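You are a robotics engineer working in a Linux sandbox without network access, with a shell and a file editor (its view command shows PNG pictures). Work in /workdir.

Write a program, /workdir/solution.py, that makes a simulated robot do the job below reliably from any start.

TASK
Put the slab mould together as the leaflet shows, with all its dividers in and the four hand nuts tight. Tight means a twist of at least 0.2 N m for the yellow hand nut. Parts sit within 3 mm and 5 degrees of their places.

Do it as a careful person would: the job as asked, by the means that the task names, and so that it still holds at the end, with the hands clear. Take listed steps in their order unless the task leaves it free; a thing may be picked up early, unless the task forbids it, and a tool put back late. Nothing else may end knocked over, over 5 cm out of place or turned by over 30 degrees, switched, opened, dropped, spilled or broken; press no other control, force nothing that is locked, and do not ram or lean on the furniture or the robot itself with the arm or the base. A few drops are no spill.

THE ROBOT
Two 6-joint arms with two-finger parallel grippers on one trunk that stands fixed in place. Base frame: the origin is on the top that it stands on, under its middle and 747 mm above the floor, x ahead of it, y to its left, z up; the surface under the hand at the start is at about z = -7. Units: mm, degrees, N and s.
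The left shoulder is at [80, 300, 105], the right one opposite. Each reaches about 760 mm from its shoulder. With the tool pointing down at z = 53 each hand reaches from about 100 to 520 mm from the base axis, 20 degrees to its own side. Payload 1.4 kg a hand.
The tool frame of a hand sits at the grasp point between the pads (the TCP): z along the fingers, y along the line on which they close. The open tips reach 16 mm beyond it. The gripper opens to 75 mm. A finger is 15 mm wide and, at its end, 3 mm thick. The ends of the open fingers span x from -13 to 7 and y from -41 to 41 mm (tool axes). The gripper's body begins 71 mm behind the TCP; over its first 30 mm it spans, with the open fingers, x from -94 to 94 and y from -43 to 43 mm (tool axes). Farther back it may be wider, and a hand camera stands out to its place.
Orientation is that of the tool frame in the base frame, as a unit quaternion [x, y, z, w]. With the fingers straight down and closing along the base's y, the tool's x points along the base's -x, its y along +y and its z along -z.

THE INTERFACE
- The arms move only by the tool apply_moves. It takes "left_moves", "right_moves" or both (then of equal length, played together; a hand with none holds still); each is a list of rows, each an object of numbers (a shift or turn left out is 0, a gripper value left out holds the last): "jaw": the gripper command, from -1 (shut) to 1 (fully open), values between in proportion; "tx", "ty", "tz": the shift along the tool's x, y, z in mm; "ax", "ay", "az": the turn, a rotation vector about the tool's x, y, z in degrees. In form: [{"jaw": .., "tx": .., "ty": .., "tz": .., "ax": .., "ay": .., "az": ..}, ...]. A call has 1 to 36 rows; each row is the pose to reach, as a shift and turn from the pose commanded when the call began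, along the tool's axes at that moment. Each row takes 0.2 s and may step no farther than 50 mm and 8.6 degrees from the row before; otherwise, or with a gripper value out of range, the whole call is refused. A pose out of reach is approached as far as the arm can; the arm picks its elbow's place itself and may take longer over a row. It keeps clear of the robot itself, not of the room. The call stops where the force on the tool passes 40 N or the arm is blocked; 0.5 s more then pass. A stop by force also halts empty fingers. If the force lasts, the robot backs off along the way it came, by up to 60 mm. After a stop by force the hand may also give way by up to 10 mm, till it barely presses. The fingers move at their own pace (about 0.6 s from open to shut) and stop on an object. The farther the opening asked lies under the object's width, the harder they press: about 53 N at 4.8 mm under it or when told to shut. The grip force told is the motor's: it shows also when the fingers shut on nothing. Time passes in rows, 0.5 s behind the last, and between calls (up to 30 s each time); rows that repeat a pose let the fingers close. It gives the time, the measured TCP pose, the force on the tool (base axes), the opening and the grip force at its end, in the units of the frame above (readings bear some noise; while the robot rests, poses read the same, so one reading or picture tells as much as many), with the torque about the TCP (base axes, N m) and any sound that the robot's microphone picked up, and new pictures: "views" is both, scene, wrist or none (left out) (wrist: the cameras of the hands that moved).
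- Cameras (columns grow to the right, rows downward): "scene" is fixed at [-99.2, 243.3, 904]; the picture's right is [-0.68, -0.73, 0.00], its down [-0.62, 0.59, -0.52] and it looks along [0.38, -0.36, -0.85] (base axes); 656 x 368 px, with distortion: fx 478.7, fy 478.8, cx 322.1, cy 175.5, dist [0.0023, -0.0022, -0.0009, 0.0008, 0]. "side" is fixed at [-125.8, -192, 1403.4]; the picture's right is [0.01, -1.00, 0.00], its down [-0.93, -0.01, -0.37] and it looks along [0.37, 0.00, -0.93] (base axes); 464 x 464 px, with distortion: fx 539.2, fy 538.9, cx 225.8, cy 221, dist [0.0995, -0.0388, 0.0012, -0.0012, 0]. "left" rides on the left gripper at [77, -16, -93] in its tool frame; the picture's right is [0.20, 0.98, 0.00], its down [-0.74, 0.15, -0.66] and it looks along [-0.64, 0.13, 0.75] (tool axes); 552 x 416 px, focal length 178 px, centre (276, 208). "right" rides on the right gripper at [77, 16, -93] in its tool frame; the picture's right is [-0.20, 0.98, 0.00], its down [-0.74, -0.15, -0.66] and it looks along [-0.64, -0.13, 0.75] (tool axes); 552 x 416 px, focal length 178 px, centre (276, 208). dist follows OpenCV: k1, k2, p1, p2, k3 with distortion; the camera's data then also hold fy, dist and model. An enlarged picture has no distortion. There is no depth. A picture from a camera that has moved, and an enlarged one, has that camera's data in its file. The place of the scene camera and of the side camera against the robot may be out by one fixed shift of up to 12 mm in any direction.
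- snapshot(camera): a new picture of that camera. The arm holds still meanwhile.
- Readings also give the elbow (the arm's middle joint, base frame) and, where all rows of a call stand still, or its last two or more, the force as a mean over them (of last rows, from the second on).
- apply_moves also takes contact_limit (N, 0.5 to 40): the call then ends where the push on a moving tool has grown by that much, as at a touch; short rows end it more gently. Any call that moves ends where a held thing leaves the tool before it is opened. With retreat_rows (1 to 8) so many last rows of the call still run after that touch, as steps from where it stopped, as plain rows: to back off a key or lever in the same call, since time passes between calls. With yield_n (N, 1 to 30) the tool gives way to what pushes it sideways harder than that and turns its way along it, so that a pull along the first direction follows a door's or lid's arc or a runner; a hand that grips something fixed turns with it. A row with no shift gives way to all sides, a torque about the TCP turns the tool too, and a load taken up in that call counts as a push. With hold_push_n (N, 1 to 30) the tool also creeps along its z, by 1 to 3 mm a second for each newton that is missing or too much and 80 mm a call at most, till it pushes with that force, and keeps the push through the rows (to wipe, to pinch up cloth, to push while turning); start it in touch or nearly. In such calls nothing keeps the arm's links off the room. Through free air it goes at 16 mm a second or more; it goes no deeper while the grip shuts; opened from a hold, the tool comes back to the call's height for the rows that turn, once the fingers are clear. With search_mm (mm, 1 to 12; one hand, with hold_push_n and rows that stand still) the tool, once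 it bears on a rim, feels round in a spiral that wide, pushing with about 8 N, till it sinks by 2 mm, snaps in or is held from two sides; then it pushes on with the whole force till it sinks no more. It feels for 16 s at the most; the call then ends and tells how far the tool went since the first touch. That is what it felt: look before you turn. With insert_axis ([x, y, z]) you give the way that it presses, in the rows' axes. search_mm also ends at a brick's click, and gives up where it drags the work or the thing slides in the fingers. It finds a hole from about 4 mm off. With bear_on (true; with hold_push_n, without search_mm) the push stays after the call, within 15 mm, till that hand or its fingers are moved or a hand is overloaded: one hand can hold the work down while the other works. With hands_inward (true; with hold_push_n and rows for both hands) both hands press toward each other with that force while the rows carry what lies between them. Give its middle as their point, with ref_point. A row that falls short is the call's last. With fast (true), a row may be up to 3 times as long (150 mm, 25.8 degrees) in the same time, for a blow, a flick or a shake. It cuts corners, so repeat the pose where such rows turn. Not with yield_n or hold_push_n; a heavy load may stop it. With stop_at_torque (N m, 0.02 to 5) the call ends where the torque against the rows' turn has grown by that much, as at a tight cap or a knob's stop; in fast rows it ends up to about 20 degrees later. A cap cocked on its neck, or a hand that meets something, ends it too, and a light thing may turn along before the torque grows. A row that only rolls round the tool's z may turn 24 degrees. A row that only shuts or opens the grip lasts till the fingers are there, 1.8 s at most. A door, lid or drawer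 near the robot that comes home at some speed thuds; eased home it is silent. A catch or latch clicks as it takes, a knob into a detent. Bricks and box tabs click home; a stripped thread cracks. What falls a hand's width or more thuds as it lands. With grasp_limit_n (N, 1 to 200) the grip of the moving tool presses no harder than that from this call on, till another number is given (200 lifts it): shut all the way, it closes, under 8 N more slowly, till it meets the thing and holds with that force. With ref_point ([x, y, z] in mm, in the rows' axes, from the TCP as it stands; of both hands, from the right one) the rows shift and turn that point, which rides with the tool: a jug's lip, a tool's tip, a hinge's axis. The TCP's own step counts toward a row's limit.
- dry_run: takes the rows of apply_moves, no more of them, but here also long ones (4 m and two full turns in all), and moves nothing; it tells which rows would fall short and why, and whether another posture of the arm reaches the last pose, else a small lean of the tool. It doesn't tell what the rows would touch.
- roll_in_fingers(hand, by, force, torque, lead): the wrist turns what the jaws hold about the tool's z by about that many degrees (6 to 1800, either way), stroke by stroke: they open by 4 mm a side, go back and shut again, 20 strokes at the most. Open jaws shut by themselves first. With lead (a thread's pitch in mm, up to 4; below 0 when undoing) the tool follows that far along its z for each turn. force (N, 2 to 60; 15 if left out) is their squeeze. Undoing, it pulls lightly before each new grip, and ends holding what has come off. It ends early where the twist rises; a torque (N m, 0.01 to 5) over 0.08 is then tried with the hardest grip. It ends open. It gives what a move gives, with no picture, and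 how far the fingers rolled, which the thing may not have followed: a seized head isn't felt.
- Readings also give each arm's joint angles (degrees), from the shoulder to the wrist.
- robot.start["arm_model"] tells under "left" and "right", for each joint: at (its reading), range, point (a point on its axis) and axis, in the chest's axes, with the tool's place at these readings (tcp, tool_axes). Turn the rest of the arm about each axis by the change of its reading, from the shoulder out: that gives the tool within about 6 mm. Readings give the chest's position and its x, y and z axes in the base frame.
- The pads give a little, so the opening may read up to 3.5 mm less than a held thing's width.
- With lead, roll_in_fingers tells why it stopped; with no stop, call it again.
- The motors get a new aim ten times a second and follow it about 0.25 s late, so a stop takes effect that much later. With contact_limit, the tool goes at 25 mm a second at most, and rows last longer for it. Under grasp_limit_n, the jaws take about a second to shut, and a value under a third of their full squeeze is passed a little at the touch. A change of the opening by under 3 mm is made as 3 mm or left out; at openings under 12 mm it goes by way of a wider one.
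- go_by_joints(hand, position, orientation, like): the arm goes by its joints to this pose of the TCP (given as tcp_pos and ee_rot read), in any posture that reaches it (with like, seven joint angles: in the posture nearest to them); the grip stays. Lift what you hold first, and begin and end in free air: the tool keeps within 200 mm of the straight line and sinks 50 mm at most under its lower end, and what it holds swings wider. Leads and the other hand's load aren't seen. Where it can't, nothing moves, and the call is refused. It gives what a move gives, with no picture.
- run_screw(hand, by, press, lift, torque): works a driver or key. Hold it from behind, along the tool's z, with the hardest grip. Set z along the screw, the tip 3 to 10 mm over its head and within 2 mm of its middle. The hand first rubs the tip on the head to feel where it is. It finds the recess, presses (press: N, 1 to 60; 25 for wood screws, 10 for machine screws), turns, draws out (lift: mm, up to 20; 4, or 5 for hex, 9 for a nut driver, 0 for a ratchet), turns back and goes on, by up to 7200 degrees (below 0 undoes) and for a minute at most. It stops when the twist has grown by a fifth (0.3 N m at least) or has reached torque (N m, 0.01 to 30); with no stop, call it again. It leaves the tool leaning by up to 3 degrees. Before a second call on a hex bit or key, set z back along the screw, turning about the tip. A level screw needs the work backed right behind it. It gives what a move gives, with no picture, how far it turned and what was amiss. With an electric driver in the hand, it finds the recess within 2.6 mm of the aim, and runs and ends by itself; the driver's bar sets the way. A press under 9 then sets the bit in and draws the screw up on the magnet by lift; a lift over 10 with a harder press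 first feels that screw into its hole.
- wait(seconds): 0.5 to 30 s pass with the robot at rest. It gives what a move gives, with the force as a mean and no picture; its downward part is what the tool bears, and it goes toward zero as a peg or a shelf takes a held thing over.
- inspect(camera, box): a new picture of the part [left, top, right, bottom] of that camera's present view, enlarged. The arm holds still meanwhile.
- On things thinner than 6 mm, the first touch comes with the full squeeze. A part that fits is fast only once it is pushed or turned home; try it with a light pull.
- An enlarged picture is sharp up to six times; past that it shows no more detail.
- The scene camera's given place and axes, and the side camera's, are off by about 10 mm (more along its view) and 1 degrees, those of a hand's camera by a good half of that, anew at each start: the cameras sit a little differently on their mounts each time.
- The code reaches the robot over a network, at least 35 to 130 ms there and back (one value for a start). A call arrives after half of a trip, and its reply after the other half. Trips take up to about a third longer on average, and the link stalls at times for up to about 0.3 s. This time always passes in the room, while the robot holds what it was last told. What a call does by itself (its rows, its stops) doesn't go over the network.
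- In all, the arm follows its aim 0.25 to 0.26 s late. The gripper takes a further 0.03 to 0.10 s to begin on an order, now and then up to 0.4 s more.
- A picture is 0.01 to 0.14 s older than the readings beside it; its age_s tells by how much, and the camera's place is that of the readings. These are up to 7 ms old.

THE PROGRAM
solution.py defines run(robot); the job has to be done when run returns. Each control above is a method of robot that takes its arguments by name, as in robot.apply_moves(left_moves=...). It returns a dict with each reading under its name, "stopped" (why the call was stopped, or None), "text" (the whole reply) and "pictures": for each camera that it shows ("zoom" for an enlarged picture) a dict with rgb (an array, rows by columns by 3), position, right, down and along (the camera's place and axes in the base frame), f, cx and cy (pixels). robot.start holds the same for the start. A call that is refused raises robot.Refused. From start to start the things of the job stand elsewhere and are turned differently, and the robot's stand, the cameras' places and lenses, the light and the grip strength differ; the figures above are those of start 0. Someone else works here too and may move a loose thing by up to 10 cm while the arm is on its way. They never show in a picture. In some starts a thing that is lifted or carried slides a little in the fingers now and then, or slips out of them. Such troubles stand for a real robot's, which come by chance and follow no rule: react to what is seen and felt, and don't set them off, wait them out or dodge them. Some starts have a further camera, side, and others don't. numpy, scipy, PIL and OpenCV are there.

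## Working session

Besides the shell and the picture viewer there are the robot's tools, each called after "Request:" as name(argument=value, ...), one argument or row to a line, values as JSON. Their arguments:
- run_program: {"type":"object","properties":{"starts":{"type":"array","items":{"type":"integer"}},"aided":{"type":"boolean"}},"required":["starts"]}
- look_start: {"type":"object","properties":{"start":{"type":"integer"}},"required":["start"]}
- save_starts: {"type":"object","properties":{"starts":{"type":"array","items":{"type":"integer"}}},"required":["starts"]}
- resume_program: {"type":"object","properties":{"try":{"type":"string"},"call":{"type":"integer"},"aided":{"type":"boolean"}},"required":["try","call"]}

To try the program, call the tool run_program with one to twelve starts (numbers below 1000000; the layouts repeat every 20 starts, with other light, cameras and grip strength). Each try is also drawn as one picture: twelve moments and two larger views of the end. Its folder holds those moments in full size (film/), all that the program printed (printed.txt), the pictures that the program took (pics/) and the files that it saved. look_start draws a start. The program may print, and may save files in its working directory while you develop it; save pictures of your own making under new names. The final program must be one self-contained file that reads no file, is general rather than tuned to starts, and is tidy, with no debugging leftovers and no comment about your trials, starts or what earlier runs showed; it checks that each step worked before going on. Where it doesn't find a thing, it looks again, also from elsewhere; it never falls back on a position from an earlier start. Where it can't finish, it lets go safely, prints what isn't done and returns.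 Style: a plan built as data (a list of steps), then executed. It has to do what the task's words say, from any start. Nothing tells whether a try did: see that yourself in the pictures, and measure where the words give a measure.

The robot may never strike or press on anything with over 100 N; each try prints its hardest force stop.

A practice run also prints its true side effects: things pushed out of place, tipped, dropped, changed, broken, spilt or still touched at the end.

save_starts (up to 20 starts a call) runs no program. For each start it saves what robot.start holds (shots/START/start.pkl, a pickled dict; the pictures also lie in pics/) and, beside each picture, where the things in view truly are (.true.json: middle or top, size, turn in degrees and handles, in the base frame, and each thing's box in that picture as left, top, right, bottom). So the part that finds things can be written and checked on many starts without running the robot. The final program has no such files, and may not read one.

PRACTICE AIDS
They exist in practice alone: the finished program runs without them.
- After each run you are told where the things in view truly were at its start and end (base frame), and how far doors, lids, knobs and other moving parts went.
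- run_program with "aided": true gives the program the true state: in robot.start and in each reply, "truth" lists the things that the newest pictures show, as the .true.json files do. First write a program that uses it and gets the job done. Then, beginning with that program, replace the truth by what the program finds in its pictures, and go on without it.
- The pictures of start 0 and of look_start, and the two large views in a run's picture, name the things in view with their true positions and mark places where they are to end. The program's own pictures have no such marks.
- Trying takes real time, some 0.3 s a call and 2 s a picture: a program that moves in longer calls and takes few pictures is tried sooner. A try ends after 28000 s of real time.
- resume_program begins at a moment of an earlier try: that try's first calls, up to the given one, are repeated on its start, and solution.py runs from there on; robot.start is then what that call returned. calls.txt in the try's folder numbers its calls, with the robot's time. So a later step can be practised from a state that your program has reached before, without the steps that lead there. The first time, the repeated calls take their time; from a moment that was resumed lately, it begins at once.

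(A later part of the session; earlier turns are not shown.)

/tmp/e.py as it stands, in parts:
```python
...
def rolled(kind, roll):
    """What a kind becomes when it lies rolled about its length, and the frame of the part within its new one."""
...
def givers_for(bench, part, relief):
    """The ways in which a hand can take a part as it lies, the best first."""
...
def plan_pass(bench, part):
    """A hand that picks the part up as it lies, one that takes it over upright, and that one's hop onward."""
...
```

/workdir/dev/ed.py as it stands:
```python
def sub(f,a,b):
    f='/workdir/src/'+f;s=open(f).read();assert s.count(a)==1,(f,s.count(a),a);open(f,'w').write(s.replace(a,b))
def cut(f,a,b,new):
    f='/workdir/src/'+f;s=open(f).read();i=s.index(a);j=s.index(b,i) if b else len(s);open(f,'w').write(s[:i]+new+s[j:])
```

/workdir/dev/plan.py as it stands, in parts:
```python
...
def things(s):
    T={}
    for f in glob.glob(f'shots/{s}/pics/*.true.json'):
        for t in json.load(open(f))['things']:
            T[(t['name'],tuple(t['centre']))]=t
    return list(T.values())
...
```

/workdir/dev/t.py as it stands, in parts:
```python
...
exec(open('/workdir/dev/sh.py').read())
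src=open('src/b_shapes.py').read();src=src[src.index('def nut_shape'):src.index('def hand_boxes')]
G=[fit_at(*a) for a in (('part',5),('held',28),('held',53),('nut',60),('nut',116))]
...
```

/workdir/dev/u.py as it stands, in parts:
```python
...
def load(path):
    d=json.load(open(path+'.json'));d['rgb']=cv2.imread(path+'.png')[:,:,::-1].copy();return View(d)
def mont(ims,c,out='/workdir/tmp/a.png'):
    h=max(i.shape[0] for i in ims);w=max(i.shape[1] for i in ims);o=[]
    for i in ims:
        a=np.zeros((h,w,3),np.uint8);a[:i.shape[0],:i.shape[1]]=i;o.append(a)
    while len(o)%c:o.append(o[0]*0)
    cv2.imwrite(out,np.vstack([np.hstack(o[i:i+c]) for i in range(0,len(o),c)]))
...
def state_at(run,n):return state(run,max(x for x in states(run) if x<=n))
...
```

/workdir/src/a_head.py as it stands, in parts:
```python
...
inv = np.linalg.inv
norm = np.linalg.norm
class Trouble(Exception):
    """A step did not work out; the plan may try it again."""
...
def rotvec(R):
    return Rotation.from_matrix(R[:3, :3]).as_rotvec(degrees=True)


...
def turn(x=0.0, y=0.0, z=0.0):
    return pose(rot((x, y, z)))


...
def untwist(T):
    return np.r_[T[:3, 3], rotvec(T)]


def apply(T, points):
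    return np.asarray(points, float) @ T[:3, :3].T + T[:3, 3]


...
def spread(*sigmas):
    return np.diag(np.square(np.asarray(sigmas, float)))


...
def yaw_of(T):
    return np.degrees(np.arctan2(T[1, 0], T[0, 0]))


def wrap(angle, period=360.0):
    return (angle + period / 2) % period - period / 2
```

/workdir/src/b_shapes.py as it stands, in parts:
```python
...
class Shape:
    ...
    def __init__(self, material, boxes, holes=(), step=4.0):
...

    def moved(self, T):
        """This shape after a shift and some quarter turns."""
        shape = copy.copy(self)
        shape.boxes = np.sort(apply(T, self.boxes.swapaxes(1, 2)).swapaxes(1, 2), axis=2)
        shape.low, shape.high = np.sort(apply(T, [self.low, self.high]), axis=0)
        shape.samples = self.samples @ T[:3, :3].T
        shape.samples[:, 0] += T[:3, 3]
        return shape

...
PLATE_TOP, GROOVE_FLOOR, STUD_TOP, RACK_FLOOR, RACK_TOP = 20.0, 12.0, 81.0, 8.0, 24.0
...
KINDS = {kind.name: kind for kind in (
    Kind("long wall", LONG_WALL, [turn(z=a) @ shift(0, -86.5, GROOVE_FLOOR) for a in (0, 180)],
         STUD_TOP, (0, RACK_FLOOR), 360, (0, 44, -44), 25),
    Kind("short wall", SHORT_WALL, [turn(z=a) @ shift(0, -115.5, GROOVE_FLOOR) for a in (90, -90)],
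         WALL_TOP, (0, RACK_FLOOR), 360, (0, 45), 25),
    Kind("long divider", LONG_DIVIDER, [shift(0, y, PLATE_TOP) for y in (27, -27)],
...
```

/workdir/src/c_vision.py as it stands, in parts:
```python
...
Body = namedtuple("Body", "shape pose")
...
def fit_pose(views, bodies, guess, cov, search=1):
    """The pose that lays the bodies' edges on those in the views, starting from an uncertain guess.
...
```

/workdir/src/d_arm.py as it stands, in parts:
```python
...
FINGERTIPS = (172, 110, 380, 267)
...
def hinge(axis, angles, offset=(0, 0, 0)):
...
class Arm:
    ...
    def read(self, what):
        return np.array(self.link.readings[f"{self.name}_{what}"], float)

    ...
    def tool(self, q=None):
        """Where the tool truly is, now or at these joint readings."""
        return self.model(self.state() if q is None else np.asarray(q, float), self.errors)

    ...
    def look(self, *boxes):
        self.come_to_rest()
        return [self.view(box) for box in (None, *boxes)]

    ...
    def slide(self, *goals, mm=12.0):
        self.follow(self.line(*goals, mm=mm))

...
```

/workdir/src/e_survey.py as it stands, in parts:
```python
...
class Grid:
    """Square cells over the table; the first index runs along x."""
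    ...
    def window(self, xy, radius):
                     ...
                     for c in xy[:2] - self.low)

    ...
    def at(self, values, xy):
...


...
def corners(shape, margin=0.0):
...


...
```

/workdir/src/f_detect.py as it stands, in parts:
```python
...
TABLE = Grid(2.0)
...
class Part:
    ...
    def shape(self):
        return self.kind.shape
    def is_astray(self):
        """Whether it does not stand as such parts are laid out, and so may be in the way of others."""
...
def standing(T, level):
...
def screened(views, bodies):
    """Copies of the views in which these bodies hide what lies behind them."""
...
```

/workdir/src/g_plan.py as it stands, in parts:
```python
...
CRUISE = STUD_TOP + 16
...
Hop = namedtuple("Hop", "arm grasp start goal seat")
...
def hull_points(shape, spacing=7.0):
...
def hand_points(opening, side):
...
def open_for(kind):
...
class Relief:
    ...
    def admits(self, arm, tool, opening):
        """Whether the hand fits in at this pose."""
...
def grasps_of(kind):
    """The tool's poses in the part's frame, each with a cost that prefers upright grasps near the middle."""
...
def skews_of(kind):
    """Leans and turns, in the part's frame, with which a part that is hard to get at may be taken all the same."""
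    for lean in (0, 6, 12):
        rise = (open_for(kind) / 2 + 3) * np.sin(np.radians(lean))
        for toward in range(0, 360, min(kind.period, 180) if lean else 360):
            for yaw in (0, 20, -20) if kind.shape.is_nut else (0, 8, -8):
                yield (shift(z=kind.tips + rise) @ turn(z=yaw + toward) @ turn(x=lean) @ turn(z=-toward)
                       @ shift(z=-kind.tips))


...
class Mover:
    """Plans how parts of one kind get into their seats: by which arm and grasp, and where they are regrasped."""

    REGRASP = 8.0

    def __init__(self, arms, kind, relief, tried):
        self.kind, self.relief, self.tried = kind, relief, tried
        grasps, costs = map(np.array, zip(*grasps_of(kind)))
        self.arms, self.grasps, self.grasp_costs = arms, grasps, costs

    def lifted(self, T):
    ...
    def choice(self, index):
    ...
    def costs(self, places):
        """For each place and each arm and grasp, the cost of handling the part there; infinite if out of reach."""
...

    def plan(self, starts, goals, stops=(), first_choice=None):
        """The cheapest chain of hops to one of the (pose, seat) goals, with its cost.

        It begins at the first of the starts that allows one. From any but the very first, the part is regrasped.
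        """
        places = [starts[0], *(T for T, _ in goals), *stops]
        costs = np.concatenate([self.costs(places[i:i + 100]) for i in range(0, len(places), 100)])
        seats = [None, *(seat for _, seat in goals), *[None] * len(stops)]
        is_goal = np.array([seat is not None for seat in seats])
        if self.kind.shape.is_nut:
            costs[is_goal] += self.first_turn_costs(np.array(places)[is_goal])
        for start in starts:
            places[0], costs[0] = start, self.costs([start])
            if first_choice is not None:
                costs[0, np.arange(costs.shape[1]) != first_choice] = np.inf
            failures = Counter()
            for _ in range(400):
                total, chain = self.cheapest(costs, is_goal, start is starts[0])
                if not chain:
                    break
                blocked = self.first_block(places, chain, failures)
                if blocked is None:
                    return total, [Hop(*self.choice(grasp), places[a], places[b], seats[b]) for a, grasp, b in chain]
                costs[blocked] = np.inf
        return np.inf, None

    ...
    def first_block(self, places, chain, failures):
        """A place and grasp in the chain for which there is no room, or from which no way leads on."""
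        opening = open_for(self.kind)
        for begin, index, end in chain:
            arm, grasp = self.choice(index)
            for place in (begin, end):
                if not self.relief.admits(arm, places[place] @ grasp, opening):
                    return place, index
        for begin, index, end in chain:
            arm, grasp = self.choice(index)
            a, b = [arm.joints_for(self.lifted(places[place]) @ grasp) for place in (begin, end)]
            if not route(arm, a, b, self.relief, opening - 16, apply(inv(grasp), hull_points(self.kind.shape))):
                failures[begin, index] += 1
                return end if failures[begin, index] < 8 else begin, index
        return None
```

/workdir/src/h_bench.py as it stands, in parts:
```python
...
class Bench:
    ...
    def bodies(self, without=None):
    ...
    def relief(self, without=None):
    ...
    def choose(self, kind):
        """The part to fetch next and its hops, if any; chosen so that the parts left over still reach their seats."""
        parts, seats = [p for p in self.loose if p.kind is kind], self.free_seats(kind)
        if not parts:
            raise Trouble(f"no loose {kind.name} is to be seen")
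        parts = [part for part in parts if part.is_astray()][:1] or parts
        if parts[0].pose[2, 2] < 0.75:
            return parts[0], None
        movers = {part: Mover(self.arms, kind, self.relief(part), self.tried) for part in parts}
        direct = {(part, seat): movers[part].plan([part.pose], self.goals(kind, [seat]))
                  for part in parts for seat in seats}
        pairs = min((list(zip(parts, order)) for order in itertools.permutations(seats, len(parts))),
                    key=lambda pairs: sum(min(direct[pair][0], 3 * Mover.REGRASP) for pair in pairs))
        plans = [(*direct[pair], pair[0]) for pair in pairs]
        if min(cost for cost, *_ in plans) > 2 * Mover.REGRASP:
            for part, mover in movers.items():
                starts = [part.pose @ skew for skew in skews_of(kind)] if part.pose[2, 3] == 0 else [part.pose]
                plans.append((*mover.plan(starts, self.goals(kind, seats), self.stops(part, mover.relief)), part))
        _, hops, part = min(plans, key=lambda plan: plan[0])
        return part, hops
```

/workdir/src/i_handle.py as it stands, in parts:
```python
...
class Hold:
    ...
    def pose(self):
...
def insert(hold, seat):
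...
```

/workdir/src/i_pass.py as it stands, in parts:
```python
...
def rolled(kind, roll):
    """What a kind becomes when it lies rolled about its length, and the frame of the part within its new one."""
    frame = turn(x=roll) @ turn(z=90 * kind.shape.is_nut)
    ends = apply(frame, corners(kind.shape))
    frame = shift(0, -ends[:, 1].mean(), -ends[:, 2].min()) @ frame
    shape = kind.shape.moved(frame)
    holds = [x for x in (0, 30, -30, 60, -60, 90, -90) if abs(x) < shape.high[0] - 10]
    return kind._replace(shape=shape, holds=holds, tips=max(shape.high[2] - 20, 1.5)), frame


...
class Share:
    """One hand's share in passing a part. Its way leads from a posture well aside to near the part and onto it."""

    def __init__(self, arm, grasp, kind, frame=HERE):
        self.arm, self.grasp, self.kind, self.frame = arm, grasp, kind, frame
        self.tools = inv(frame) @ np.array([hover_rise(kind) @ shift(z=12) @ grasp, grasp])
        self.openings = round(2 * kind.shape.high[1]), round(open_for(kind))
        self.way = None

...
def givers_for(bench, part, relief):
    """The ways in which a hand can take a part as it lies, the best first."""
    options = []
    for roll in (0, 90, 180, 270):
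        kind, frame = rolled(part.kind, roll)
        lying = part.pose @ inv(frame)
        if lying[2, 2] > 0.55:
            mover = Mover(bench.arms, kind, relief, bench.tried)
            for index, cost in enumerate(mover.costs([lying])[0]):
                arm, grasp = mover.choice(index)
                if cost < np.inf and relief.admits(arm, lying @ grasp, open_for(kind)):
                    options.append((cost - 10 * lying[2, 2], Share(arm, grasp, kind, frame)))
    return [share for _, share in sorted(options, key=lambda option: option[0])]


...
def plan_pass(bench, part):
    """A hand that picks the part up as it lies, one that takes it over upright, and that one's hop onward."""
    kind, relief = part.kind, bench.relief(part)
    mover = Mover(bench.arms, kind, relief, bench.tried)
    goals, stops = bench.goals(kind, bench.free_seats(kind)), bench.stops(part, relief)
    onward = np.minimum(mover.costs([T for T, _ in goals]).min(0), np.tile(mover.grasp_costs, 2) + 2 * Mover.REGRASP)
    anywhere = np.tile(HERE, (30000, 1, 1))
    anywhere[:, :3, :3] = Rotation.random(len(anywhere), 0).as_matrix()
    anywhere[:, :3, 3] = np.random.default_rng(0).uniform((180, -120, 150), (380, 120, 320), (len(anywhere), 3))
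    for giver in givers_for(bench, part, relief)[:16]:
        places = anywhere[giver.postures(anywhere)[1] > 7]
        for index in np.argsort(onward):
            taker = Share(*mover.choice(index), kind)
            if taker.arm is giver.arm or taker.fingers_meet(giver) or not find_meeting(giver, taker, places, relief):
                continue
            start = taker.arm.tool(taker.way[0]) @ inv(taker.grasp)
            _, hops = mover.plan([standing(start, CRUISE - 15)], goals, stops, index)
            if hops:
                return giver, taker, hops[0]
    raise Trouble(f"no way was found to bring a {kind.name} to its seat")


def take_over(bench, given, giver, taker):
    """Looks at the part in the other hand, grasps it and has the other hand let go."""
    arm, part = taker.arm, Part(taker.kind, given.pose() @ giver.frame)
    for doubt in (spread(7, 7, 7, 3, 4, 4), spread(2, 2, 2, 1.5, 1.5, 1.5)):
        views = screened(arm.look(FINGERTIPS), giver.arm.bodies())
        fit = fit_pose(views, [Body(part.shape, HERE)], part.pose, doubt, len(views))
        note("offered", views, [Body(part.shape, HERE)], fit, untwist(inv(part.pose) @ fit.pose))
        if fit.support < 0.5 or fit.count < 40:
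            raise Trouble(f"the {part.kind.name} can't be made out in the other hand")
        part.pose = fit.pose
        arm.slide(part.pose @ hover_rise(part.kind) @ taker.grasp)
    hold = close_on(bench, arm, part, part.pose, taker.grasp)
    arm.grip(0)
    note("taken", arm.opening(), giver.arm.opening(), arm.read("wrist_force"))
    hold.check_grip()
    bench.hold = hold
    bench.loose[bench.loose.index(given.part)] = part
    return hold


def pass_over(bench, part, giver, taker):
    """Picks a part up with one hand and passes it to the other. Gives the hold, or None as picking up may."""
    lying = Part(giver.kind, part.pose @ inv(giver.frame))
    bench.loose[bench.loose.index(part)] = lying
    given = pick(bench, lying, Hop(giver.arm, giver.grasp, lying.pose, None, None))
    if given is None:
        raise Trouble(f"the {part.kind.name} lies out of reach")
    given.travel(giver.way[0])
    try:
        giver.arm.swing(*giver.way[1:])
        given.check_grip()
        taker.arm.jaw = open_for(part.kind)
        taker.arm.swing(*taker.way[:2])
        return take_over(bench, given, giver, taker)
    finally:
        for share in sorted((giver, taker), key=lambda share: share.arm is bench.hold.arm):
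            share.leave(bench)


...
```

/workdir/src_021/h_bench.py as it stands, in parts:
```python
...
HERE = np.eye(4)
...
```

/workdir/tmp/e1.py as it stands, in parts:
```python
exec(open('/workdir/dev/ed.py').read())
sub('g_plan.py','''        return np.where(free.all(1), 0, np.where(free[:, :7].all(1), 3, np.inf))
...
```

```bash
cd /workdir && cat dev/fd.py dev/pl.py dev/pert.py dev/fake.py; ls tmp/*.pkl; ls runs | tail -30
```

```text
# detects fallen parts in recorded surveys and stores the benches
__name__='x'
exec(open('/workdir/dev/ff.py').read())
ims=[];note=lambda *a:0
for a in sys.argv[2:]:
    run,n=(a.split(':')+[0])[:2];n=int(n) or states(run)[-1];b,V,allowed=prepared(run,n)
    b.loose=[];b.read_survey(V)
    for k in KINDS.values():
        if run[:3]=='025' or b.missing(k):b.look_for_fallen(V,k,allowed)
    print(a,n,'missing',[k.name for k in KINDS.values() if b.missing(k)],flush=True)
    pickle.dump((run,n,[(p.kind.name,p.pose) for p in b.loose],b.ground,b.bare),open(f'tmp/fallen_{run}.pkl','wb'))
    for p in b.loose:
        if p.is_astray():ims+=[cv2.resize(crop(v,p,a[9:]+f' {p.kind.name} z{p.pose[2,3]:.0f} {p.pose[2,2]:.2f}'),None,fx=.85,fy=.85) for v in best_views(screened(V,b.bodies(p)),p,1)]
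mont(ims,8,sys.argv[1])
exec(open('/workdir/dev/u.py').read())
import os
def note(*a):pass
def first_state(run):return sorted(int(x.split('_')[-1][:-3]) for x in glob.glob(f'runs/{run}/state_*.gz'))[0]
def survey_of(run):
    if run<'012':
        R,S,arms,V=survey(run);b=Bench.__new__(Bench);b.arms=list(arms.values());b.plate=S['plate']
    else:
        n=first_state(run);b=state(run,n);V=views_of(Replay(run),b,0,n)[-40:]
    b.last_gripped=None;b.seated={};b.rack_slots=[];b.tried=[];b.loose=[];return b,V
def bench_for(run):
    f=f'tmp/bench_{run}.pkl'
    if not os.path.exists(f):
        b,V=survey_of(run);b.read_survey(V)
        pickle.dump(([{k:v for k,v in a.__dict__.items() if k!='link'} for a in b.arms],b.plate,[(p.kind.name,p.pose) for p in b.loose],b.rack_slots,b.ground,b.bare),open(f,'wb'))
    b=Bench.__new__(Bench);b.seated={};b.tried=[];b.arms=[]
    A,b.plate,l,b.rack_slots,b.ground,b.bare=pickle.load(open(f,'rb'));b.loose=[Part(KINDS[n],p) for n,p in l]
    for x in A:a=Arm.__new__(Arm);a.__dict__.update(x);b.arms.append(a)
    return b
def desc(h):
    yaw,lean,pitch=Rotation.from_matrix(h.grasp[:3,:3]).as_euler('ZXY',degrees=True)
    return f"{h.arm.name[0]}{wrap(180-pitch):.0f}"+(f"@{norm(h.grasp[:2,3]):.0f}" if 9<norm(h.grasp[:2,3]) else '')+('' if h.seat is not None else f">({h.goal[0,3]:.0f},{h.goal[1,3]:.0f})")
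def plan_all(b,quiet=False):
    o=[]
    for k in KINDS.values():
        while b.free_seats(k):
            try:p,hops=b.choose(k)
            except Trouble as e:
                p=[p for p in b.loose if p.kind is k][0];seat=b.free_seats(k)[0];o.append(f'FAIL:{k.name}{p.pose[:3,3].round()}')
            else:
                seat=hops[-1].seat;sk=bool(np.abs(hops[0].start-p.pose).max()>1e-3)
                if not quiet or sk:o.append(sk*f'SKEW{rotvec(inv(p.pose)@hops[0].start).round()}'+''.join(map(desc,hops)))
            b.loose.remove(p);b.seated[k.name,seat]=Body(k.shape,k.seats[seat])
        if not quiet:o.append('|')
    return o
ALL='011_start0 018_start41 011_start2 018_start43 010_start4 010_start5 011_start6 018_start47 011_start8 018_start49 018_start50 018_start51 011_start12 018_start53 011_start14 010_start15 011_start16 011_start17 010_start18 018_start59'.split()
if __name__=='__main__':
  for run in (ALL[int(sys.argv[1])::2] if len(sys.argv[1])==1 else sys.argv[1:]):
    b=bench_for(run);t=time.time();print(run[4:],len(b.loose),'edge',TABLE.xy[(b.ground[:,750]<200).nonzero()[0].max(),0,0],*plan_all(b),round(time.time()-t),'s',flush=True)
import sys;half=int(sys.argv[1]);seeds=[int(s) for s in sys.argv[2].split(',')];sel=sys.argv[3:];__name__='x'
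exec(open('/workdir/dev/pl.py').read())
# perturbs joint offsets and the stand of the robot against the table
def home(a):return (forward(a.side,HOME+a.errors[6:12])-forward(a.side,HOME))[:3,3]
def perturbed(run,seed):
    b=bench_for(run);rng=np.random.default_rng(seed*100+ALL.index(run))
    if seed:
      d=rng.uniform(-1,1,3)*(4,4,8)
      for a in b.arms:
        a.errors=a.errors.copy();h=home(a);a.errors[6:12]=rng.normal(size=6)*(.5,.3,.4,2.8,1.7,3);a.errors[:3]+=d+h-home(a)
    return b
if half<2:
 for run in (sel or ALL[half::2]):
  for seed in seeds:
    b=perturbed(run,seed);t=time.time()
    print(run[4:],seed,*plan_all(b,quiet=seed>0),round(time.time()-t),'s',flush=True)
# dry run of the logic with an ideal fake robot and fake vision: fake.py STATE
import sys,os;os.makedirs('/workdir/tmp/f',exist_ok=True);STATE=os.path.abspath(sys.argv[1]);os.chdir('/workdir/tmp/f')
exec(compile(open('/workdir/solution.py').read(),'/workdir/solution.py','exec'))
import gzip;D=_pk.load(gzip.open(STATE))
class Fake:
    class Refused(Exception):pass
    def __init__(s):s.T={a['name']:a['aim'] for a in D['arms']};s.w=dict(left=30,right=30);s.n=0;s.t=0;s.start=s.r()
    def r(s,stop=None):
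        o=dict(stopped=stop,text='',time=s.t)
        for n,T in s.T.items():o.update({n+'_tcp_pos':T[:3,3],n+'_ee_rot':Rotation.from_matrix(T[:3,:3]).as_quat(),n+'_joint angles':np.insert(backward(SIDES[n],T),2,0),n+'_grip_width':s.w[n],n+'_wrist_force':np.zeros(3),n+'_moment':[0,0,.5]})
        return o
    def wait(s,**k):return s.r()
    def apply_moves(s,**k):
        for n in SIDES:
            P=np.eye(4);rows=k.get(n+'_moves',[]);f=3 if k.get('fast') else 1
            for r in rows:
                Q=twist([r[a] for a in ('tx','ty','tz','ax','ay','az')]);d=untwist(inv(P)@Q);assert norm(d[:3])<50*f and norm(d[3:])<8.6*f,d;P=Q
                s.w[n]=(r['jaw']+1)*37.5 or (2*B.hold.part.shape.high[1] if B.hold else 25);s.t+=.2
            s.T[n]=s.T[n]@P
        if 'stop_at_torque' in k:s.n+=1
        return s.r('torque' if 'stop_at_torque' in k and s.n%5==0 else None)
def sight(bench,arm,shape,guess,doubt):
    T=guess(bench.plate).copy()
    if doubt[5,5]>100:T[2,3]=max(BAR_TOP,T[2,3]-2)
    return bench.plate,Fit(T,doubt,1.,99)
_ph=push_home
def push_home(*a):_ph(*a);return True
def see_part(b,a,p):return p.pose
Bench.survey=lambda *a,**k:None
REC=Rec(Fake());B=restore(REC,STATE)
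for step in PLAN[2+len(B.seated):]:
    if not carry_out(B,step):break
print('end',step.words,round(REC.robot.t))
tmp/arm0.pkl
tmp/base_fit.pkl
tmp/fallen_024_start89.pkl
tmp/fallen_025_start0.pkl
tmp/fallen_025_start12.pkl
tmp/fallen_025_start14.pkl
tmp/fallen_025_start2.pkl
tmp/fallen_025_start4.pkl
tmp/fallen_025_start5.pkl
tmp/fallen_025_start6.pkl
tmp/fallen_025_start8.pkl
tmp/fallen_026_start103.pkl
tmp/fallen_026_start111.pkl
tmp/k5_018_start41.pkl
tmp/k5_018_start51.pkl
tmp/len0.pkl
tmp/len1.pkl
024_start84
024_start88
024_start89
024_start91
024_start93
024_start94
024_start95
024_start96
024_start97
024_start98
025_start0
025_start12
025_start14
025_start2
025_start4
025_start5
025_start6
025_start8
026_start100
026_start101
026_start102
026_start103
026_start104
026_start105
026_start106
026_start107
026_start108
026_start109
026_start110
026_start111
```

```bash
cd /workdir && cat > dev/pp.py <<'EOF'
# plans for the fallen parts of stored benches
exec(open('/workdir/dev/u.py').read())
note=lambda *a:0
def fallen_bench(run):
    run,n,l,g,bare=pickle.load(open(f'/workdir/tmp/fallen_{run}.pkl','rb'));b=state_at(run,n);b.loose=[Part(KINDS[k],p) for k,p in l];b.ground,b.bare=g,bare;return b
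def gd(g):
    yaw,lean,pitch=Rotation.from_matrix(g[:3,:3]).as_euler('ZXY',degrees=True);return f"t{wrap(180-pitch):.0f}@{g[0,3]:.0f}"
if __name__=='__main__':
  for run in sys.argv[1:]:
    b=fallen_bench(run)
    for p in list(b.loose):
        if not p.is_astray():continue
        b.loose.remove(p);b.loose.insert(0,p);t=time.time()
        print(run[4:],p.kind.name,p.pose[:3,3].round(),p.pose[2,:3],end=' ',flush=True)
        _,hops=b.choose(p.kind)
        if hops:print('direct',[(h.arm.name,gd(h.grasp)) for h in hops],end=' ')
        else:
            try:g,k,h=plan_pass(b,p);print('pass',g.arm.name,gd(g.grasp),gd(k.grasp),g.way[2].round(),k.way[2].round(),h.seat,end=' ')
            except Trouble as e:print('FAIL givers',len(givers_for(b,p,b.relief(p))),end=' ')
        print(round(time.time()-t),'s',flush=True)
EOF
export OMP_NUM_THREADS=1; (timeout 550 python3 dev/pp.py 026_start103 026_start111 024_start89 025_start0 025_start2 025_start4 > tmp/pp0.txt 2>&1 &) ; timeout 550 python3 dev/pp.py 025_start5 025_start6 025_start8 025_start12 025_start14 > tmp/pp1.txt 2>&1; sleep 5; cat tmp/pp0.txt tmp/pp1.txt
```

```text
start103 hand nut [ 362. -115.   33.] [ 0. -0. -1.] FAIL givers 0 0 s
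start111 hand nut [339. -74.  33.] [ 0.  0. -1.] FAIL givers 0 0 s
start89 short wall [167. -25.   8.] [ 0. -1.  0.] pass right t7@-30 t0@0 [ 66. -21. 116.  56.  88. -91.] [ 37.   5. 105.  35.  33.  31.] None 3 s
start0 long divider [335.  39.  52.] [-0.01 -1.   -0.03] pass left t7@0 t7@-44 [  64.   -1.  102.   50.   89. -101.] [21. 19. 92. 59. 29. 10.] 0 1 s
start0 clamp bar [ 356. -404.   22.] [-0.02  0.    1.  ] direct [('right', 't7@0')] 0 s
start0 hand nut [ 360. -288.   58.] [ 0.03 -0.01  1.  ] direct [('right', 't15@1')] 2 s
start2 hand nut [477. 306.  13.] [ 0.  0. -1.] pass left t7@2 t7@-1 [ 33. -21. 147. -56.  31. -32.] [ 24. -15. 135. -22.  30.  96.] 2 4 s
start2 long divider [320. 293.  50.] [ 0.   -1.    0.01] pass left t7@0 t7@-44 [ 64.  -4. 103.  49.  87. -96.] [23. 13. 98. 47. 30. 12.] 0 1 s
start2 short divider [343. 112.   2.] [ 0. -1.  0.] pass left t7@60 t7@2 [ 76.  -3. 104.  47.  93. -86.] [ 23.   4. 111.  45.  30.  12.] 3 0 s
start2 clamp bar [ 287. -360.   22.] [-0.01  0.44  0.9 ] direct [('right', 't7@0')] 0 s
start4 hand nut [366. 312.  21.] [ 0. -0. -1.] FAIL givers 0 0 s
start4 long divider [307. -42.  20.] [0. 0. 1.] direct [('right', 't7@0')] 0 s
start4 short divider [384. 179.  45.] [ 0.01 -1.   -0.01] pass left t7@0 t7@-50 [ 67.  -3. 102.  49.  88. -92.] [ 23.  12. 100.  50.  29.   8.] 3 1 s
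start4 hand nut [358. 166.   8.] [0. 0. 1.] FAIL givers 0 6 s
start5 short divider [405. 470.  20.] [0. 0. 1.] FAIL givers 0 0 s
start5 long divider [316. 262.  48.] [ 0.22  0.97 -0.05] pass left t0@30 t30@-44 [ 40.  -6. 113.  -0.  94.  60.] [ 19. -10. 113.  23.  51.  -5.] 0 1 s
start5 clamp bar [261. 232.  60.] [-0.  0.  1.] direct [('left', 't7@0')] 0 s
start5 hand nut [315. 131.  20.] [0. 0. 1.] FAIL givers 0 6 s
start6 short divider [383. 215.   0.] [0. 0. 1.] direct [('left', 't7@2'), ('left', 't15@2')] 0 s
start6 long divider [374.  37.  47.] [-0.2   0.98 -0.07] pass right t0@0 t15@-44 [  55.   -0.   90.   66.   84. -100.] [26. 20. 84. 54. 26. 25.] 0 1 s
start6 clamp bar [ 366. -177.   52.] [ 0.28 -0.93  0.23] pass right t7@0 t7@-70 [ 10. -20. 127.  25.  43.  35.] [58.  9. 84. 52. 82. 51.] 0 4 s
start6 hand nut [431. 146.  20.] [0. 0. 1.] direct [('left', 't30@-2')] 2 s
start8 short divider [404. 182.  20.] [0. 0. 1.] direct [('left', 't15@2')] 0 s
start8 clamp bar [ 356. -491.   13.] [ 0.01 -0.01  1.  ] direct [('right', 't7@0')] 0 s
start8 hand nut [160. 255.  13.] [ 0. -0. -1.] pass left t-10@-0 t7@-2 [ 32.  -7. 148. -64.  34. -96.] [ 28. -18. 138. -24.  32. -77.] 2 4 s
start8 hand nut [235. 113.  13.] [ 0. -0. -1.] pass left t0@1 t7@-2 [ 29. -12. 134. -33.  31.  30.] [ 25.  -9. 141. -48.  33.  71.] 2 4 s
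start8 long divider [370.  -5.  20.] [0. 0. 1.] direct [('right', 't0@0')] 0 s
start12 hand nut [241.  58.  13.] [ 0.  0. -1.] pass left t15@1 t7@-2 [29. 19. 83.  8. 29. 67.] [ 14. -13. 146. -63.  27. -97.] 2 5 s
start12 hand nut [456. 142.  13.] [ 0.  0. -1.] pass left t0@1 t7@-2 [ 30. -19. 148. -43.  32. -89.] [ 25.  -4. 137. -55.  31.  77.] 2 5 s
start12 long divider [332. -94.  45.] [ 0.2  -0.98 -0.  ] pass right t7@0 t30@-44 [ 27.   9. 105.   9.  50.  61.] [ 36.  -8. 107.  33.  88.  37.] 0 1 s
start12 short divider [357.  90.   2.] [ 0. -1.  0.] FAIL givers 0 0 s
start12 clamp bar [ 362. -294.   42.] [ 0.27 -0.01  0.96] direct [('right', 't7@0')] 0 s
start14 long divider [359. 117.  60.] [-0.    0.03  1.  ] direct [('left', 't7@0')] 0 s
start14 short divider [367. 251.   1.] [ 0.   -0.81  0.59] FAIL givers 0 0 s
start14 clamp bar [ 327. -122.   42.] [0.25 0.16 0.96] direct [('right', 't7@0')] 0 s
```

```bash
cd /workdir && cat > dev/pg.py <<'EOF'
__name__='x'
exec(open('/workdir/dev/pp.py').read())
ims=[]
for run in sys.argv[1:]:
    b=fallen_bench(run)
    for p in b.loose:
        if not p.is_astray():continue
        relief=b.relief(p)
        if givers_for(b,p,relief):continue
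        print(run,p.kind.name,p.pose[:3,3].round(),'in mould',untwist(inv(b.plate)@p.pose)[:3].round())
        for roll in (0,90,180,270):
            kind,frame=rolled(p.kind,roll);lying=p.pose@inv(frame)
            if lying[2,2]<.55:continue
            m=Mover(b.arms,kind,relief,[]);c=m.costs([lying])[0];o=[]
            for i in np.nonzero(c<np.inf)[0]:
                arm,g=m.choice(i);local=hand_points(round(open_for(kind)),arm.side);pts=apply(lying@g,local);f=local[:,2]>-48
                d=pts[:,2]-np.where(f,TABLE.at(relief.close,pts)+.8,TABLE.at(relief.near,pts)+5);o.append(((d<0).sum(),d.min(),local[d.argmin()],gd(g)))
            print('  roll',roll,'reach',len(o),sorted(o,key=lambda x:x[0])[:3])
        w=TABLE.window(p.pose[:3,3],110);im=cv2.applyColorMap(np.clip(relief.close*3,0,255).astype(np.uint8),cv2.COLORMAP_JET)
        c=apply(p.pose,corners(p.shape));cv2.polylines(im,[cv2.convexHull(((c[:,1::-1]-TABLE.low[::-1])/2).round().astype(np.int32))],True,(255,255,255))
        ims.append(cv2.resize(im[w][::-1,::-1],None,fx=3,fy=3,interpolation=0))
mont(ims,4)
EOF
python3 dev/pg.py 026_start103 026_start111 025_start4 025_start5 025_start12 025_start14; sed -n 1,60p src/f_detect.py
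```

```text
026_start103 hand nut [ 362. -115.   33.] in mould [-144.  -54.   33.]
  roll 180 reach 43 [(np.int64(30), np.float64(-41.070027650820336), array([ -6.5, -25.5,  16. ]), 't43@-3'), (np.int64(42), np.float64(-42.27277770447709), array([ -6.5, -25.5,  16. ]), 't37@-3'), (np.int64(54), np.float64(-43.80000305175783), array([ -6.5, -25.5,  16. ]), 't30@-2')]
026_start111 hand nut [339. -74.  33.] in mould [-139.  -25.   33.]
  roll 180 reach 47 [(np.int64(6), np.float64(-23.95503613565434), array([-14. , -25.5,  16. ]), 't43@-6'), (np.int64(11), np.float64(-13.493799294386179), array([  8.5,  21.5, -10. ]), 't7@2'), (np.int64(11), np.float64(-25.759161216139475), array([-14. , -25.5,  16. ]), 't37@-5')]
025_start4 hand nut [366. 312.  21.] in mould [364. -37.  21.]
  roll 180 reach 34 [(np.int64(19), np.float64(-15.29999923706055), array([ 8.5, 21.5, 16. ]), 't43@3'), (np.int64(21), np.float64(-15.29999923706055), array([  8.5, -21.5,  16. ]), 't30@5'), (np.int64(21), np.float64(-15.299999237060547), array([ 8.5, 21.5, 16. ]), 't37@3')]
025_start4 hand nut [358. 166.   8.] in mould [218. -25.   8.]
  roll 0 reach 43 [(np.int64(73), np.float64(-39.29999923706055), array([ 8.5, 21.5, 16. ]), 't37@5'), (np.int64(88), np.float64(-39.29999923706055), array([ 8.5, 21.5, 16. ]), 't15@-3'), (np.int64(88), np.float64(-39.29999923706055), array([ 8.5, 25.5, 16. ]), 't30@2')]
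025_start5 short divider [405. 470.  20.] in mould [253. -93.  20.]
  roll 0 reach 29 [(np.int64(8), np.float64(-8.799999237060547), array([ 8.5, 14. , 16. ]), 't37@30'), (np.int64(9), np.float64(-8.799999237060547), array([ 8.5, 14. , 16. ]), 't37@0'), (np.int64(9), np.float64(-8.799999237060547), array([ 8.5, 14. , 16. ]), 't37@-30')]
025_start5 hand nut [315. 131.  20.] in mould [-89. -17.  20.]
  roll 0 reach 40 [(np.int64(3), np.float64(-35.39291523955461), array([  8.5, -25.5,  16. ]), 't-10@-0'), (np.int64(4), np.float64(-13.299999237060547), array([  8.5, -32.5, -10. ]), 't0@1'), (np.int64(13), np.float64(-19.449076204234103), array([  8.5, -27.5,  -4. ]), 't7@1')]
025_start12 short divider [357.  90.   2.] in mould [211. -63.   2.]
  roll 270 reach 61 [(np.int64(3), np.float64(-21.29999923706056), array([  8.5,  39. , -10. ]), 't0@-60'), (np.int64(8), np.float64(-21.493799294386186), array([  8.5,  34. , -10. ]), 't7@-60'), (np.int64(10), np.float64(-27.981482711279195), array([ 8.5, 34. , -4. ]), 't15@-60')]
025_start14 short divider [367. 251.   1.] in mould [193. -86.   1.]
  roll 0 reach 43 [(np.int64(62), np.float64(-55.66963103978691), array([ 82.,   0., -80.]), 't22@-60'), (np.int64(72), np.float64(-79.92249136723709), array([ 75., -32., -80.]), 't22@-60'), (np.int64(108), np.float64(-64.58680926575488), array([ 82.,   0., -80.]), 't30@-60')]
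  roll 270 reach 33 [(np.int64(27), np.float64(-45.20669012005793), array([ 8.5, 34. ,  2. ]), 't0@-60'), (np.int64(30), np.float64(-45.2915911453463), array([ 8.5, 34. ,  2. ]), 't7@-60'), (np.int64(39), np.float64(-45.593268858901865), array([ 8.5, 34. ,  2. ]), 't15@-60')]


# ---------------------------------------------------------------- finding the loose parts

TABLE = Grid(2.0)
# For each material: its hue, how far the hue may stray, and its least and greatest saturation.
COLOURS = {"wood": (36, 14, 0.25, 0.75), "white": (0, 181, 0.0, 0.2), "teal": (186, 25, 0.22, 1.0),
           "pink": (338, 24, 0.17, 1.0), "rust": (18, 10, 0.35, 1.0), "yellow": (45, 10, 0.58, 1.0),
           "glaring yellow": (52, 8, 0.38, 1.0)}


class Part:
    def __init__(self, kind, where):
        self.kind, self.pose = kind, where

    @property
    def shape(self):
        return self.kind.shape

    def is_astray(self):
        """Whether it does not stand as such parts are laid out, and so may be in the way of others."""
        return self.pose[2, 2] < 0.999 or self.pose[2, 3] not in self.kind.levels


def coloured(rgb, material):
    hue, sat, _ = hue_sat_value(rgb)
    middle, stray, least, most = COLOURS[material]
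    return (np.abs(wrap(hue - middle)) < stray) & (sat >= least) & (sat <= most)


def disc(diameter):
    cells = int(diameter / TABLE.cell) // 2 * 2 + 1
    return cv2.getStructuringElement(cv2.MORPH_ELLIPSE, (cells, cells))


def standing(T, level):
    return shift(*T[:2, 3], level) @ turn(z=yaw_of(T))


def clear_of_hand(view):
    """For each pixel a weight that fades out toward the fingers and the picture's rim."""
    mask = np.pad(np.ones(view.size[::-1] - 2, np.uint8), 1)
    hand = view.screens[0]
    for box in hand.shape.boxes:
        pixels = view.project(apply(hand.pose, list(itertools.product(*box))))
        cv2.fillConvexPoly(mask, cv2.convexHull(np.clip(pixels, -3000, 3000).astype(np.int32)), 0)
    return np.minimum(cv2.distanceTransform(mask, cv2.DIST_L2, 3) / 12, 1)


def laid_flat(view, z, bodies=()):
    """The table's cells near a view, the colours that they show at height z, and the weights of these."""
    eye = view.pose[:3, 3]
    window = TABLE.window(eye, 2.2 * (eye[2] - z))
    points = TABLE.points(z)[window]
    pixels = view.project(points).astype(np.float32)
    steepness = (eye[2] - z) / norm(points - eye, axis=2)
    weight = cv2.remap(clear_of_hand(view), pixels, None, cv2.INTER_LINEAR)
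    weight[weight > 0] *= unhidden(eye, points[weight > 0], bodies)
    return window, view.colours(pixels), weight * view.f * np.maximum(steepness - 0.41, 0) ** 2
```

View /workdir/tmp/a.png

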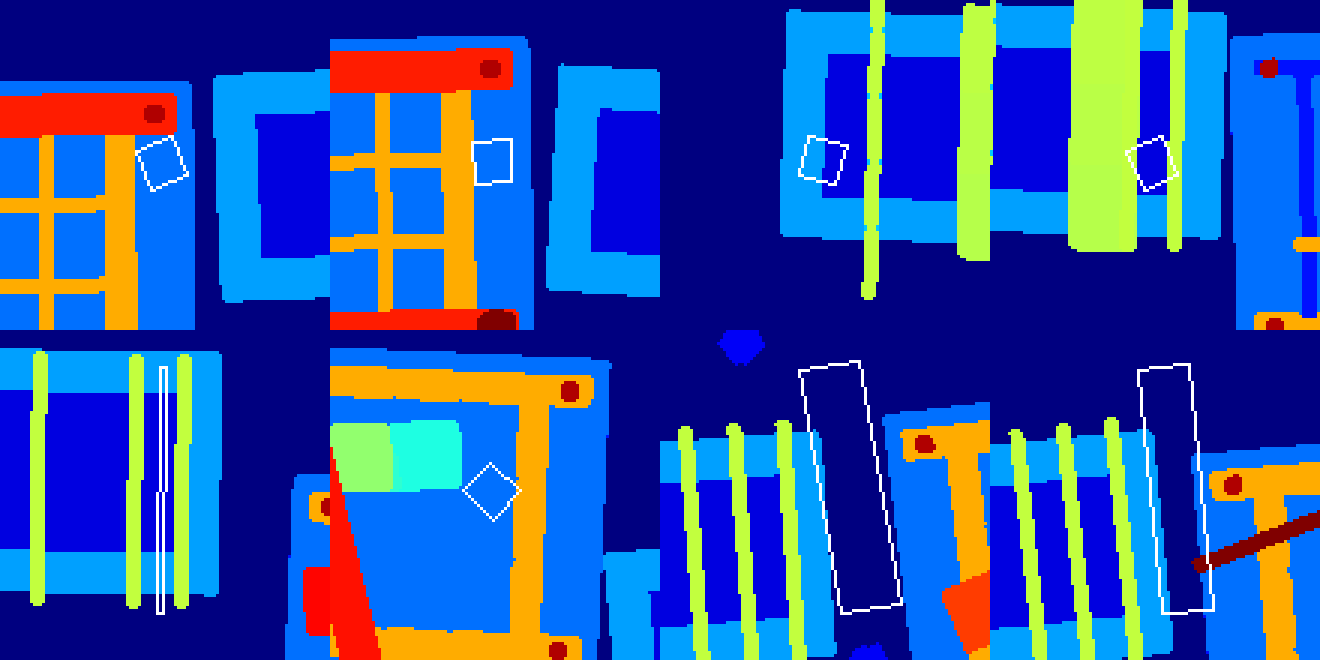

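```bash
cd /workdir && grep -n "high\[1\]\|open_for\|Mover(" src/*.py
```

```text
src/f_detect.py:186:        if support > (0.58 if kind.shape.high[1] < 3 else 0.66) and not any(overlap(part, p) for p in parts):
src/f_detect.py:200:        inner = rim[:, 0] - min(shape.high[1], 5) * (rim[:, 2] + rim[:, 3]) * (1, 1, 0)
src/g_plan.py:33:def open_for(kind):
src/g_plan.py:34:    return 2 * kind.shape.high[1] + 16
src/g_plan.py:126:        rise = (open_for(kind) / 2 + 3) * np.sin(np.radians(lean))
src/g_plan.py:218:        opening = open_for(self.kind)
src/h_bench.py:174:        self.rack_slots = self.rack_slots or [part.pose for part in self.loose if part.shape.high[1] < 3]
src/h_bench.py:222:        if shape.high[1] < 3:
src/h_bench.py:245:        movers = {part: Mover(self.arms, kind, self.relief(part), self.tried) for part in parts}
src/i_handle.py:50:        width = 2 * self.part.shape.high[1]
src/i_handle.py:107:    arm.jaw = open_for(part.kind)
src/i_handle.py:145:    arm.grip(open_for(kind) - 4)
src/i_pass.py:33:        self.openings = round(2 * kind.shape.high[1]), round(open_for(kind))
src/i_pass.py:83:            mover = Mover(bench.arms, kind, relief, bench.tried)
src/i_pass.py:86:                if cost < np.inf and relief.admits(arm, lying @ grasp, open_for(kind)):
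src/i_pass.py:109:    mover = Mover(bench.arms, kind, relief, bench.tried)
src/i_pass.py:159:        taker.arm.jaw = open_for(part.kind)
src/j_nuts.py:80:            if all(relief.admits(arm, self.place @ turn(z=yaw) @ grasp, open_for(HAND_NUT))
src/j_nuts.py:118:        self.arm.grip(open_for(HAND_NUT))
src/j_nuts.py:149:        arm.jaw = open_for(HAND_NUT)
src/j_nuts.py:168:                arm.grip(open_for(HAND_NUT))
```

```bash
cd /workdir && cat > tmp/e.py <<'EOF'
exec(open('/workdir/dev/ed.py').read())
sub('b_shapes.py','''    def moved(self, T):''','''    @property
    def width(self):
        return self.high[1] - self.low[1]

    def moved(self, T):''')
sub('f_detect.py','''        return self.pose[2, 2] < 0.999 or self.pose[2, 3] not in self.kind.levels
''','''        return self.pose[2, 2] < 0.999 or self.pose[2, 3] not in self.kind.levels

    def opening(self):
        """How far the fingers open to take it; less where it may lie close to other things."""
        return self.shape.width + (9 if self.is_astray() else OPEN_SPARE)
''')
sub('f_detect.py','''TABLE = Grid(2.0)
''','''TABLE = Grid(2.0)
OPEN_SPARE = 16
''')
sub('f_detect.py','kind.shape.high[1] < 3','kind.shape.width < 6')
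sub('h_bench.py','part.shape.high[1] < 3','part.shape.width < 6')
sub('h_bench.py','if shape.high[1] < 3','if shape.width < 6')
sub('i_handle.py','2 * self.part.shape.high[1]','self.part.shape.width')
sub('i_handle.py','arm.jaw = open_for(part.kind)','arm.jaw = part.opening()')
sub('g_plan.py','return 2 * kind.shape.high[1] + 16','return kind.shape.width + OPEN_SPARE')
sub('g_plan.py','(0, 20, -20) if kind','(0, 20, -20, 10, -10, 30) if kind')
sub('g_plan.py','''    """Plans how parts of one kind get into their seats: by which arm and grasp, and where they are regrasped."""''','''    """Plans how a part gets into a seat: by which arm and grasp, and where it is regrasped."""''')
sub('g_plan.py','''    def __init__(self, arms, kind, relief, tried):
        self.kind, self.relief, self.tried = kind, relief, tried
        grasps, costs = map(np.array, zip(*grasps_of(kind)))
        self.arms, self.grasps, self.grasp_costs = arms, grasps, costs
''','''    def __init__(self, arms, part, relief, tried):
        self.arms, self.kind, self.opening, self.relief, self.tried = arms, part.kind, part.opening(), relief, tried
        self.grasps, self.grasp_costs = map(np.array, zip(*grasps_of(part.kind)))
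''')
sub('g_plan.py','''        opening = open_for(self.kind)
''','''        shape = self.kind.shape
''')
sub('g_plan.py','places[place] @ grasp, opening)','places[place] @ grasp, self.opening)')
sub('g_plan.py','opening - 16, apply(inv(grasp), hull_points(self.kind.shape))','shape.width, apply(inv(grasp), hull_points(shape))')
sub('h_bench.py','Mover(self.arms, kind, self.relief(part)','Mover(self.arms, part, self.relief(part)')
sub('h_bench.py','''                starts = [part.pose @ skew for skew in skews_of(kind)] if part.pose[2, 3] == 0 else [part.pose]
''','''                in_slot = part.pose[2, 3] == RACK_FLOOR and not part.is_astray()
                starts = [part.pose] if in_slot else [part.pose @ skew for skew in skews_of(kind)]
''')
sub('i_pass.py','''    return kind._replace(shape=shape, holds=holds, tips=max(shape.high[2] - 20, 1.5)), frame''','''    return kind._replace(shape=shape, levels=(), holds=holds, tips=max(shape.high[2] - 20, 1.5)), frame''')
sub('i_pass.py','''    def __init__(self, arm, grasp, kind, frame=HERE):
        self.arm, self.grasp, self.kind, self.frame = arm, grasp, kind, frame''','''    def __init__(self, arm, grasp, kind, frame=HERE, skew=HERE):
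        self.arm, self.grasp, self.kind, self.frame, self.skew = arm, grasp, kind, frame, skew''')
sub('i_pass.py','round(2 * kind.shape.high[1])','round(kind.shape.width)')
cut('i_pass.py','''        lying = part.pose @ inv(frame)
''','''    return [share for _''','''        lying = Part(kind, part.pose @ inv(frame))
        if lying.pose[2, 2] < 0.55:
            continue
        mover, skews = Mover(bench.arms, lying, relief, bench.tried), np.array(list(skews_of(kind)))
        for index, costs in enumerate(mover.costs(lying.pose @ skews).T):
            arm, grasp = mover.choice(index)
            for cost, skew in zip(costs, skews):
                if cost < np.inf and relief.admits(arm, lying.pose @ skew @ grasp, lying.opening()):
                    cost += norm(rotvec(skew)) / 4 - 10 * lying.pose[2, 2]
                    options.append((cost, Share(arm, grasp, kind, frame, skew)))
                    break
''')
sub('i_pass.py','Mover(bench.arms, kind, relief, bench.tried)','Mover(bench.arms, part, relief, bench.tried)')
sub('i_pass.py','''            start = taker.arm.tool(taker.way[0]) @ inv(taker.grasp)
            _, hops = mover.plan([standing(start, CRUISE - 15)], goals, stops, index)
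''','''            start = standing(taker.arm.tool(taker.way[0]) @ inv(taker.grasp), CRUISE - 15)
            _, hops = mover.plan([start], goals, stops, index, regrasp=kind.shape.is_nut)
''')
sub('g_plan.py','''first_choice=None):''','''first_choice=None, regrasp=False):''')
sub('g_plan.py','start is starts[0])','start is starts[0] and not regrasp)')
sub('i_pass.py','Hop(giver.arm, giver.grasp, lying.pose, None, None)','Hop(giver.arm, giver.grasp, lying.pose @ giver.skew, None, None)')
cut('i_pass.py','''    for doubt in (spread(7, 7, 7, 3, 4, 4)''','''        arm.slide(part.pose @ hover''','''    spins = hinge(2, np.arange(0, 60, 15) if part.shape.is_nut else [0])
    for doubt in (spread(7, 7, 7, 3, 4, 4), spread(2, 2, 2, 1.5, 1.5, 4)):
        views = screened(arm.look(FINGERTIPS), giver.arm.bodies())
        fit = max((fit_pose(views, [Body(part.shape, HERE)], part.pose @ spin, doubt, len(views)) for spin in spins),
                  key=lambda fit: fit.support)
        note("offered", views, [Body(part.shape, HERE)], fit, untwist(inv(part.pose) @ fit.pose))
        if fit.support < 0.5 or fit.count < 40:
            raise Trouble(f"the {part.kind.name} can't be made out in the other hand")
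        part.pose = fit.pose @ turn(z=-yaw_of(inv(part.pose) @ fit.pose) * part.shape.is_nut)
''')
EOF
python3 tmp/e.py; export OMP_NUM_THREADS=1; (timeout 550 python3 dev/pp.py 026_start103 026_start111 024_start89 025_start0 025_start2 025_start4 > tmp/pp0.txt 2>&1 &) ; timeout 550 python3 dev/pp.py 025_start5 025_start6 025_start8 025_start12 025_start14 > tmp/pp1.txt 2>&1; sleep 25; cat tmp/pp0.txt tmp/pp1.txt | grep -v direct
```

```text
start103 hand nut [ 362. -115.   33.] [ 0. -0. -1.] FAIL givers 0 1 s
start111 hand nut [339. -74.  33.] [ 0.  0. -1.] pass left t22@4 t15@-3 [ 45.  -5. 145. -64.  71.  73.] [ 10. -15. 120.  45.  22.  97.] None 4 s
start89 short wall [167. -25.   8.] [ 0. -1.  0.] pass left t7@-30 t37@45 [ 61. -15. 115.  39.  86. -78.] [ 28. -23. 130.  30.  42.  33.] 0 4 s
start0 long divider [335.  39.  52.] [-0.01 -1.   -0.03] pass left t7@0 t7@-44 [  64.   -1.  102.   50.   89. -101.] [21. 19. 92. 59. 29. 10.] 0 1 s
start2 hand nut [477. 306.  13.] [ 0.  0. -1.] pass left t7@2 t7@-1 [ 33. -21. 147. -56.  31. -32.] [ 24. -15. 135. -22.  30.  96.] None 4 s
start2 long divider [320. 293.  50.] [ 0.   -1.    0.01] pass left t7@0 t7@-44 [ 64.  -4. 103.  49.  87. -96.] [23. 13. 98. 47. 30. 12.] 0 1 s
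start2 short divider [343. 112.   2.] [ 0. -1.  0.] pass left t7@60 t7@2 [ 76.  -3. 104.  47.  93. -86.] [ 23.   4. 111.  45.  30.  12.] 3 1 s
start4 hand nut [366. 312.  21.] [ 0. -0. -1.] FAIL givers 0 1 s
start4 short divider [384. 179.  45.] [ 0.01 -1.   -0.01] pass left t7@0 t7@-50 [ 67.  -3. 102.  49.  88. -92.] [ 23.  12. 100.  50.  29.   8.] 3 1 s
start4 hand nut [358. 166.   8.] [0. 0. 1.] FAIL givers 0 14 s
start5 short divider [405. 470.  20.] [0. 0. 1.] FAIL givers 0 1 s
start5 long divider [316. 262.  48.] [ 0.22  0.97 -0.05] pass left t0@30 t30@-44 [ 40.  -6. 113.  -0.  94.  60.] [ 19. -10. 113.  23.  51.  -5.] 0 1 s
start6 long divider [374.  37.  47.] [-0.2   0.98 -0.07] pass right t0@0 t15@-44 [  55.   -0.   90.   66.   84. -100.] [26. 20. 84. 54. 26. 25.] 0 1 s
start6 clamp bar [ 366. -177.   52.] [ 0.28 -0.93  0.23] pass right t7@0 t7@-70 [ 10. -20. 127.  25.  43.  35.] [58.  9. 84. 52. 82. 51.] 0 3 s
start8 hand nut [160. 255.  13.] [ 0. -0. -1.] pass left t-10@-0 t7@-2 [ 32.  -7. 148. -64.  34. -96.] [ 28. -18. 138. -24.  32. -77.] None 5 s
start8 hand nut [235. 113.  13.] [ 0. -0. -1.] pass left t0@1 t7@-2 [ 29. -12. 134. -33.  31.  30.] [ 25.  -9. 141. -48.  33.  71.] None 4 s
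start12 hand nut [241.  58.  13.] [ 0.  0. -1.] pass left t15@1 t7@-2 [29. 19. 83.  8. 29. 67.] [ 14. -13. 146. -63.  27. -97.] None 5 s
start12 hand nut [456. 142.  13.] [ 0.  0. -1.] pass left t0@1 t7@-2 [ 30. -19. 148. -43.  32. -89.] [ 25.  -4. 137. -55.  31.  77.] None 5 s
start12 long divider [332. -94.  45.] [ 0.2  -0.98 -0.  ] pass right t7@0 t30@-44 [ 27.   9. 105.   9.  50.  61.] [ 36.  -8. 107.  33.  88.  37.] 0 1 s
start12 short divider [357.  90.   2.] [ 0. -1.  0.] pass left t7@-60 t7@2 [28. -3. 95. 38. 88. 21.] [ 37.   5. 122. -23.  58.  50.] 3 1 s
start14 short divider [367. 251.   1.] [ 0.   -0.81  0.59] pass left t0@-60 t7@2 [ 14.  -6. 111.  24.  51.  29.] [43.  8. 98. 28. 74. 29.] 3 1 s
```

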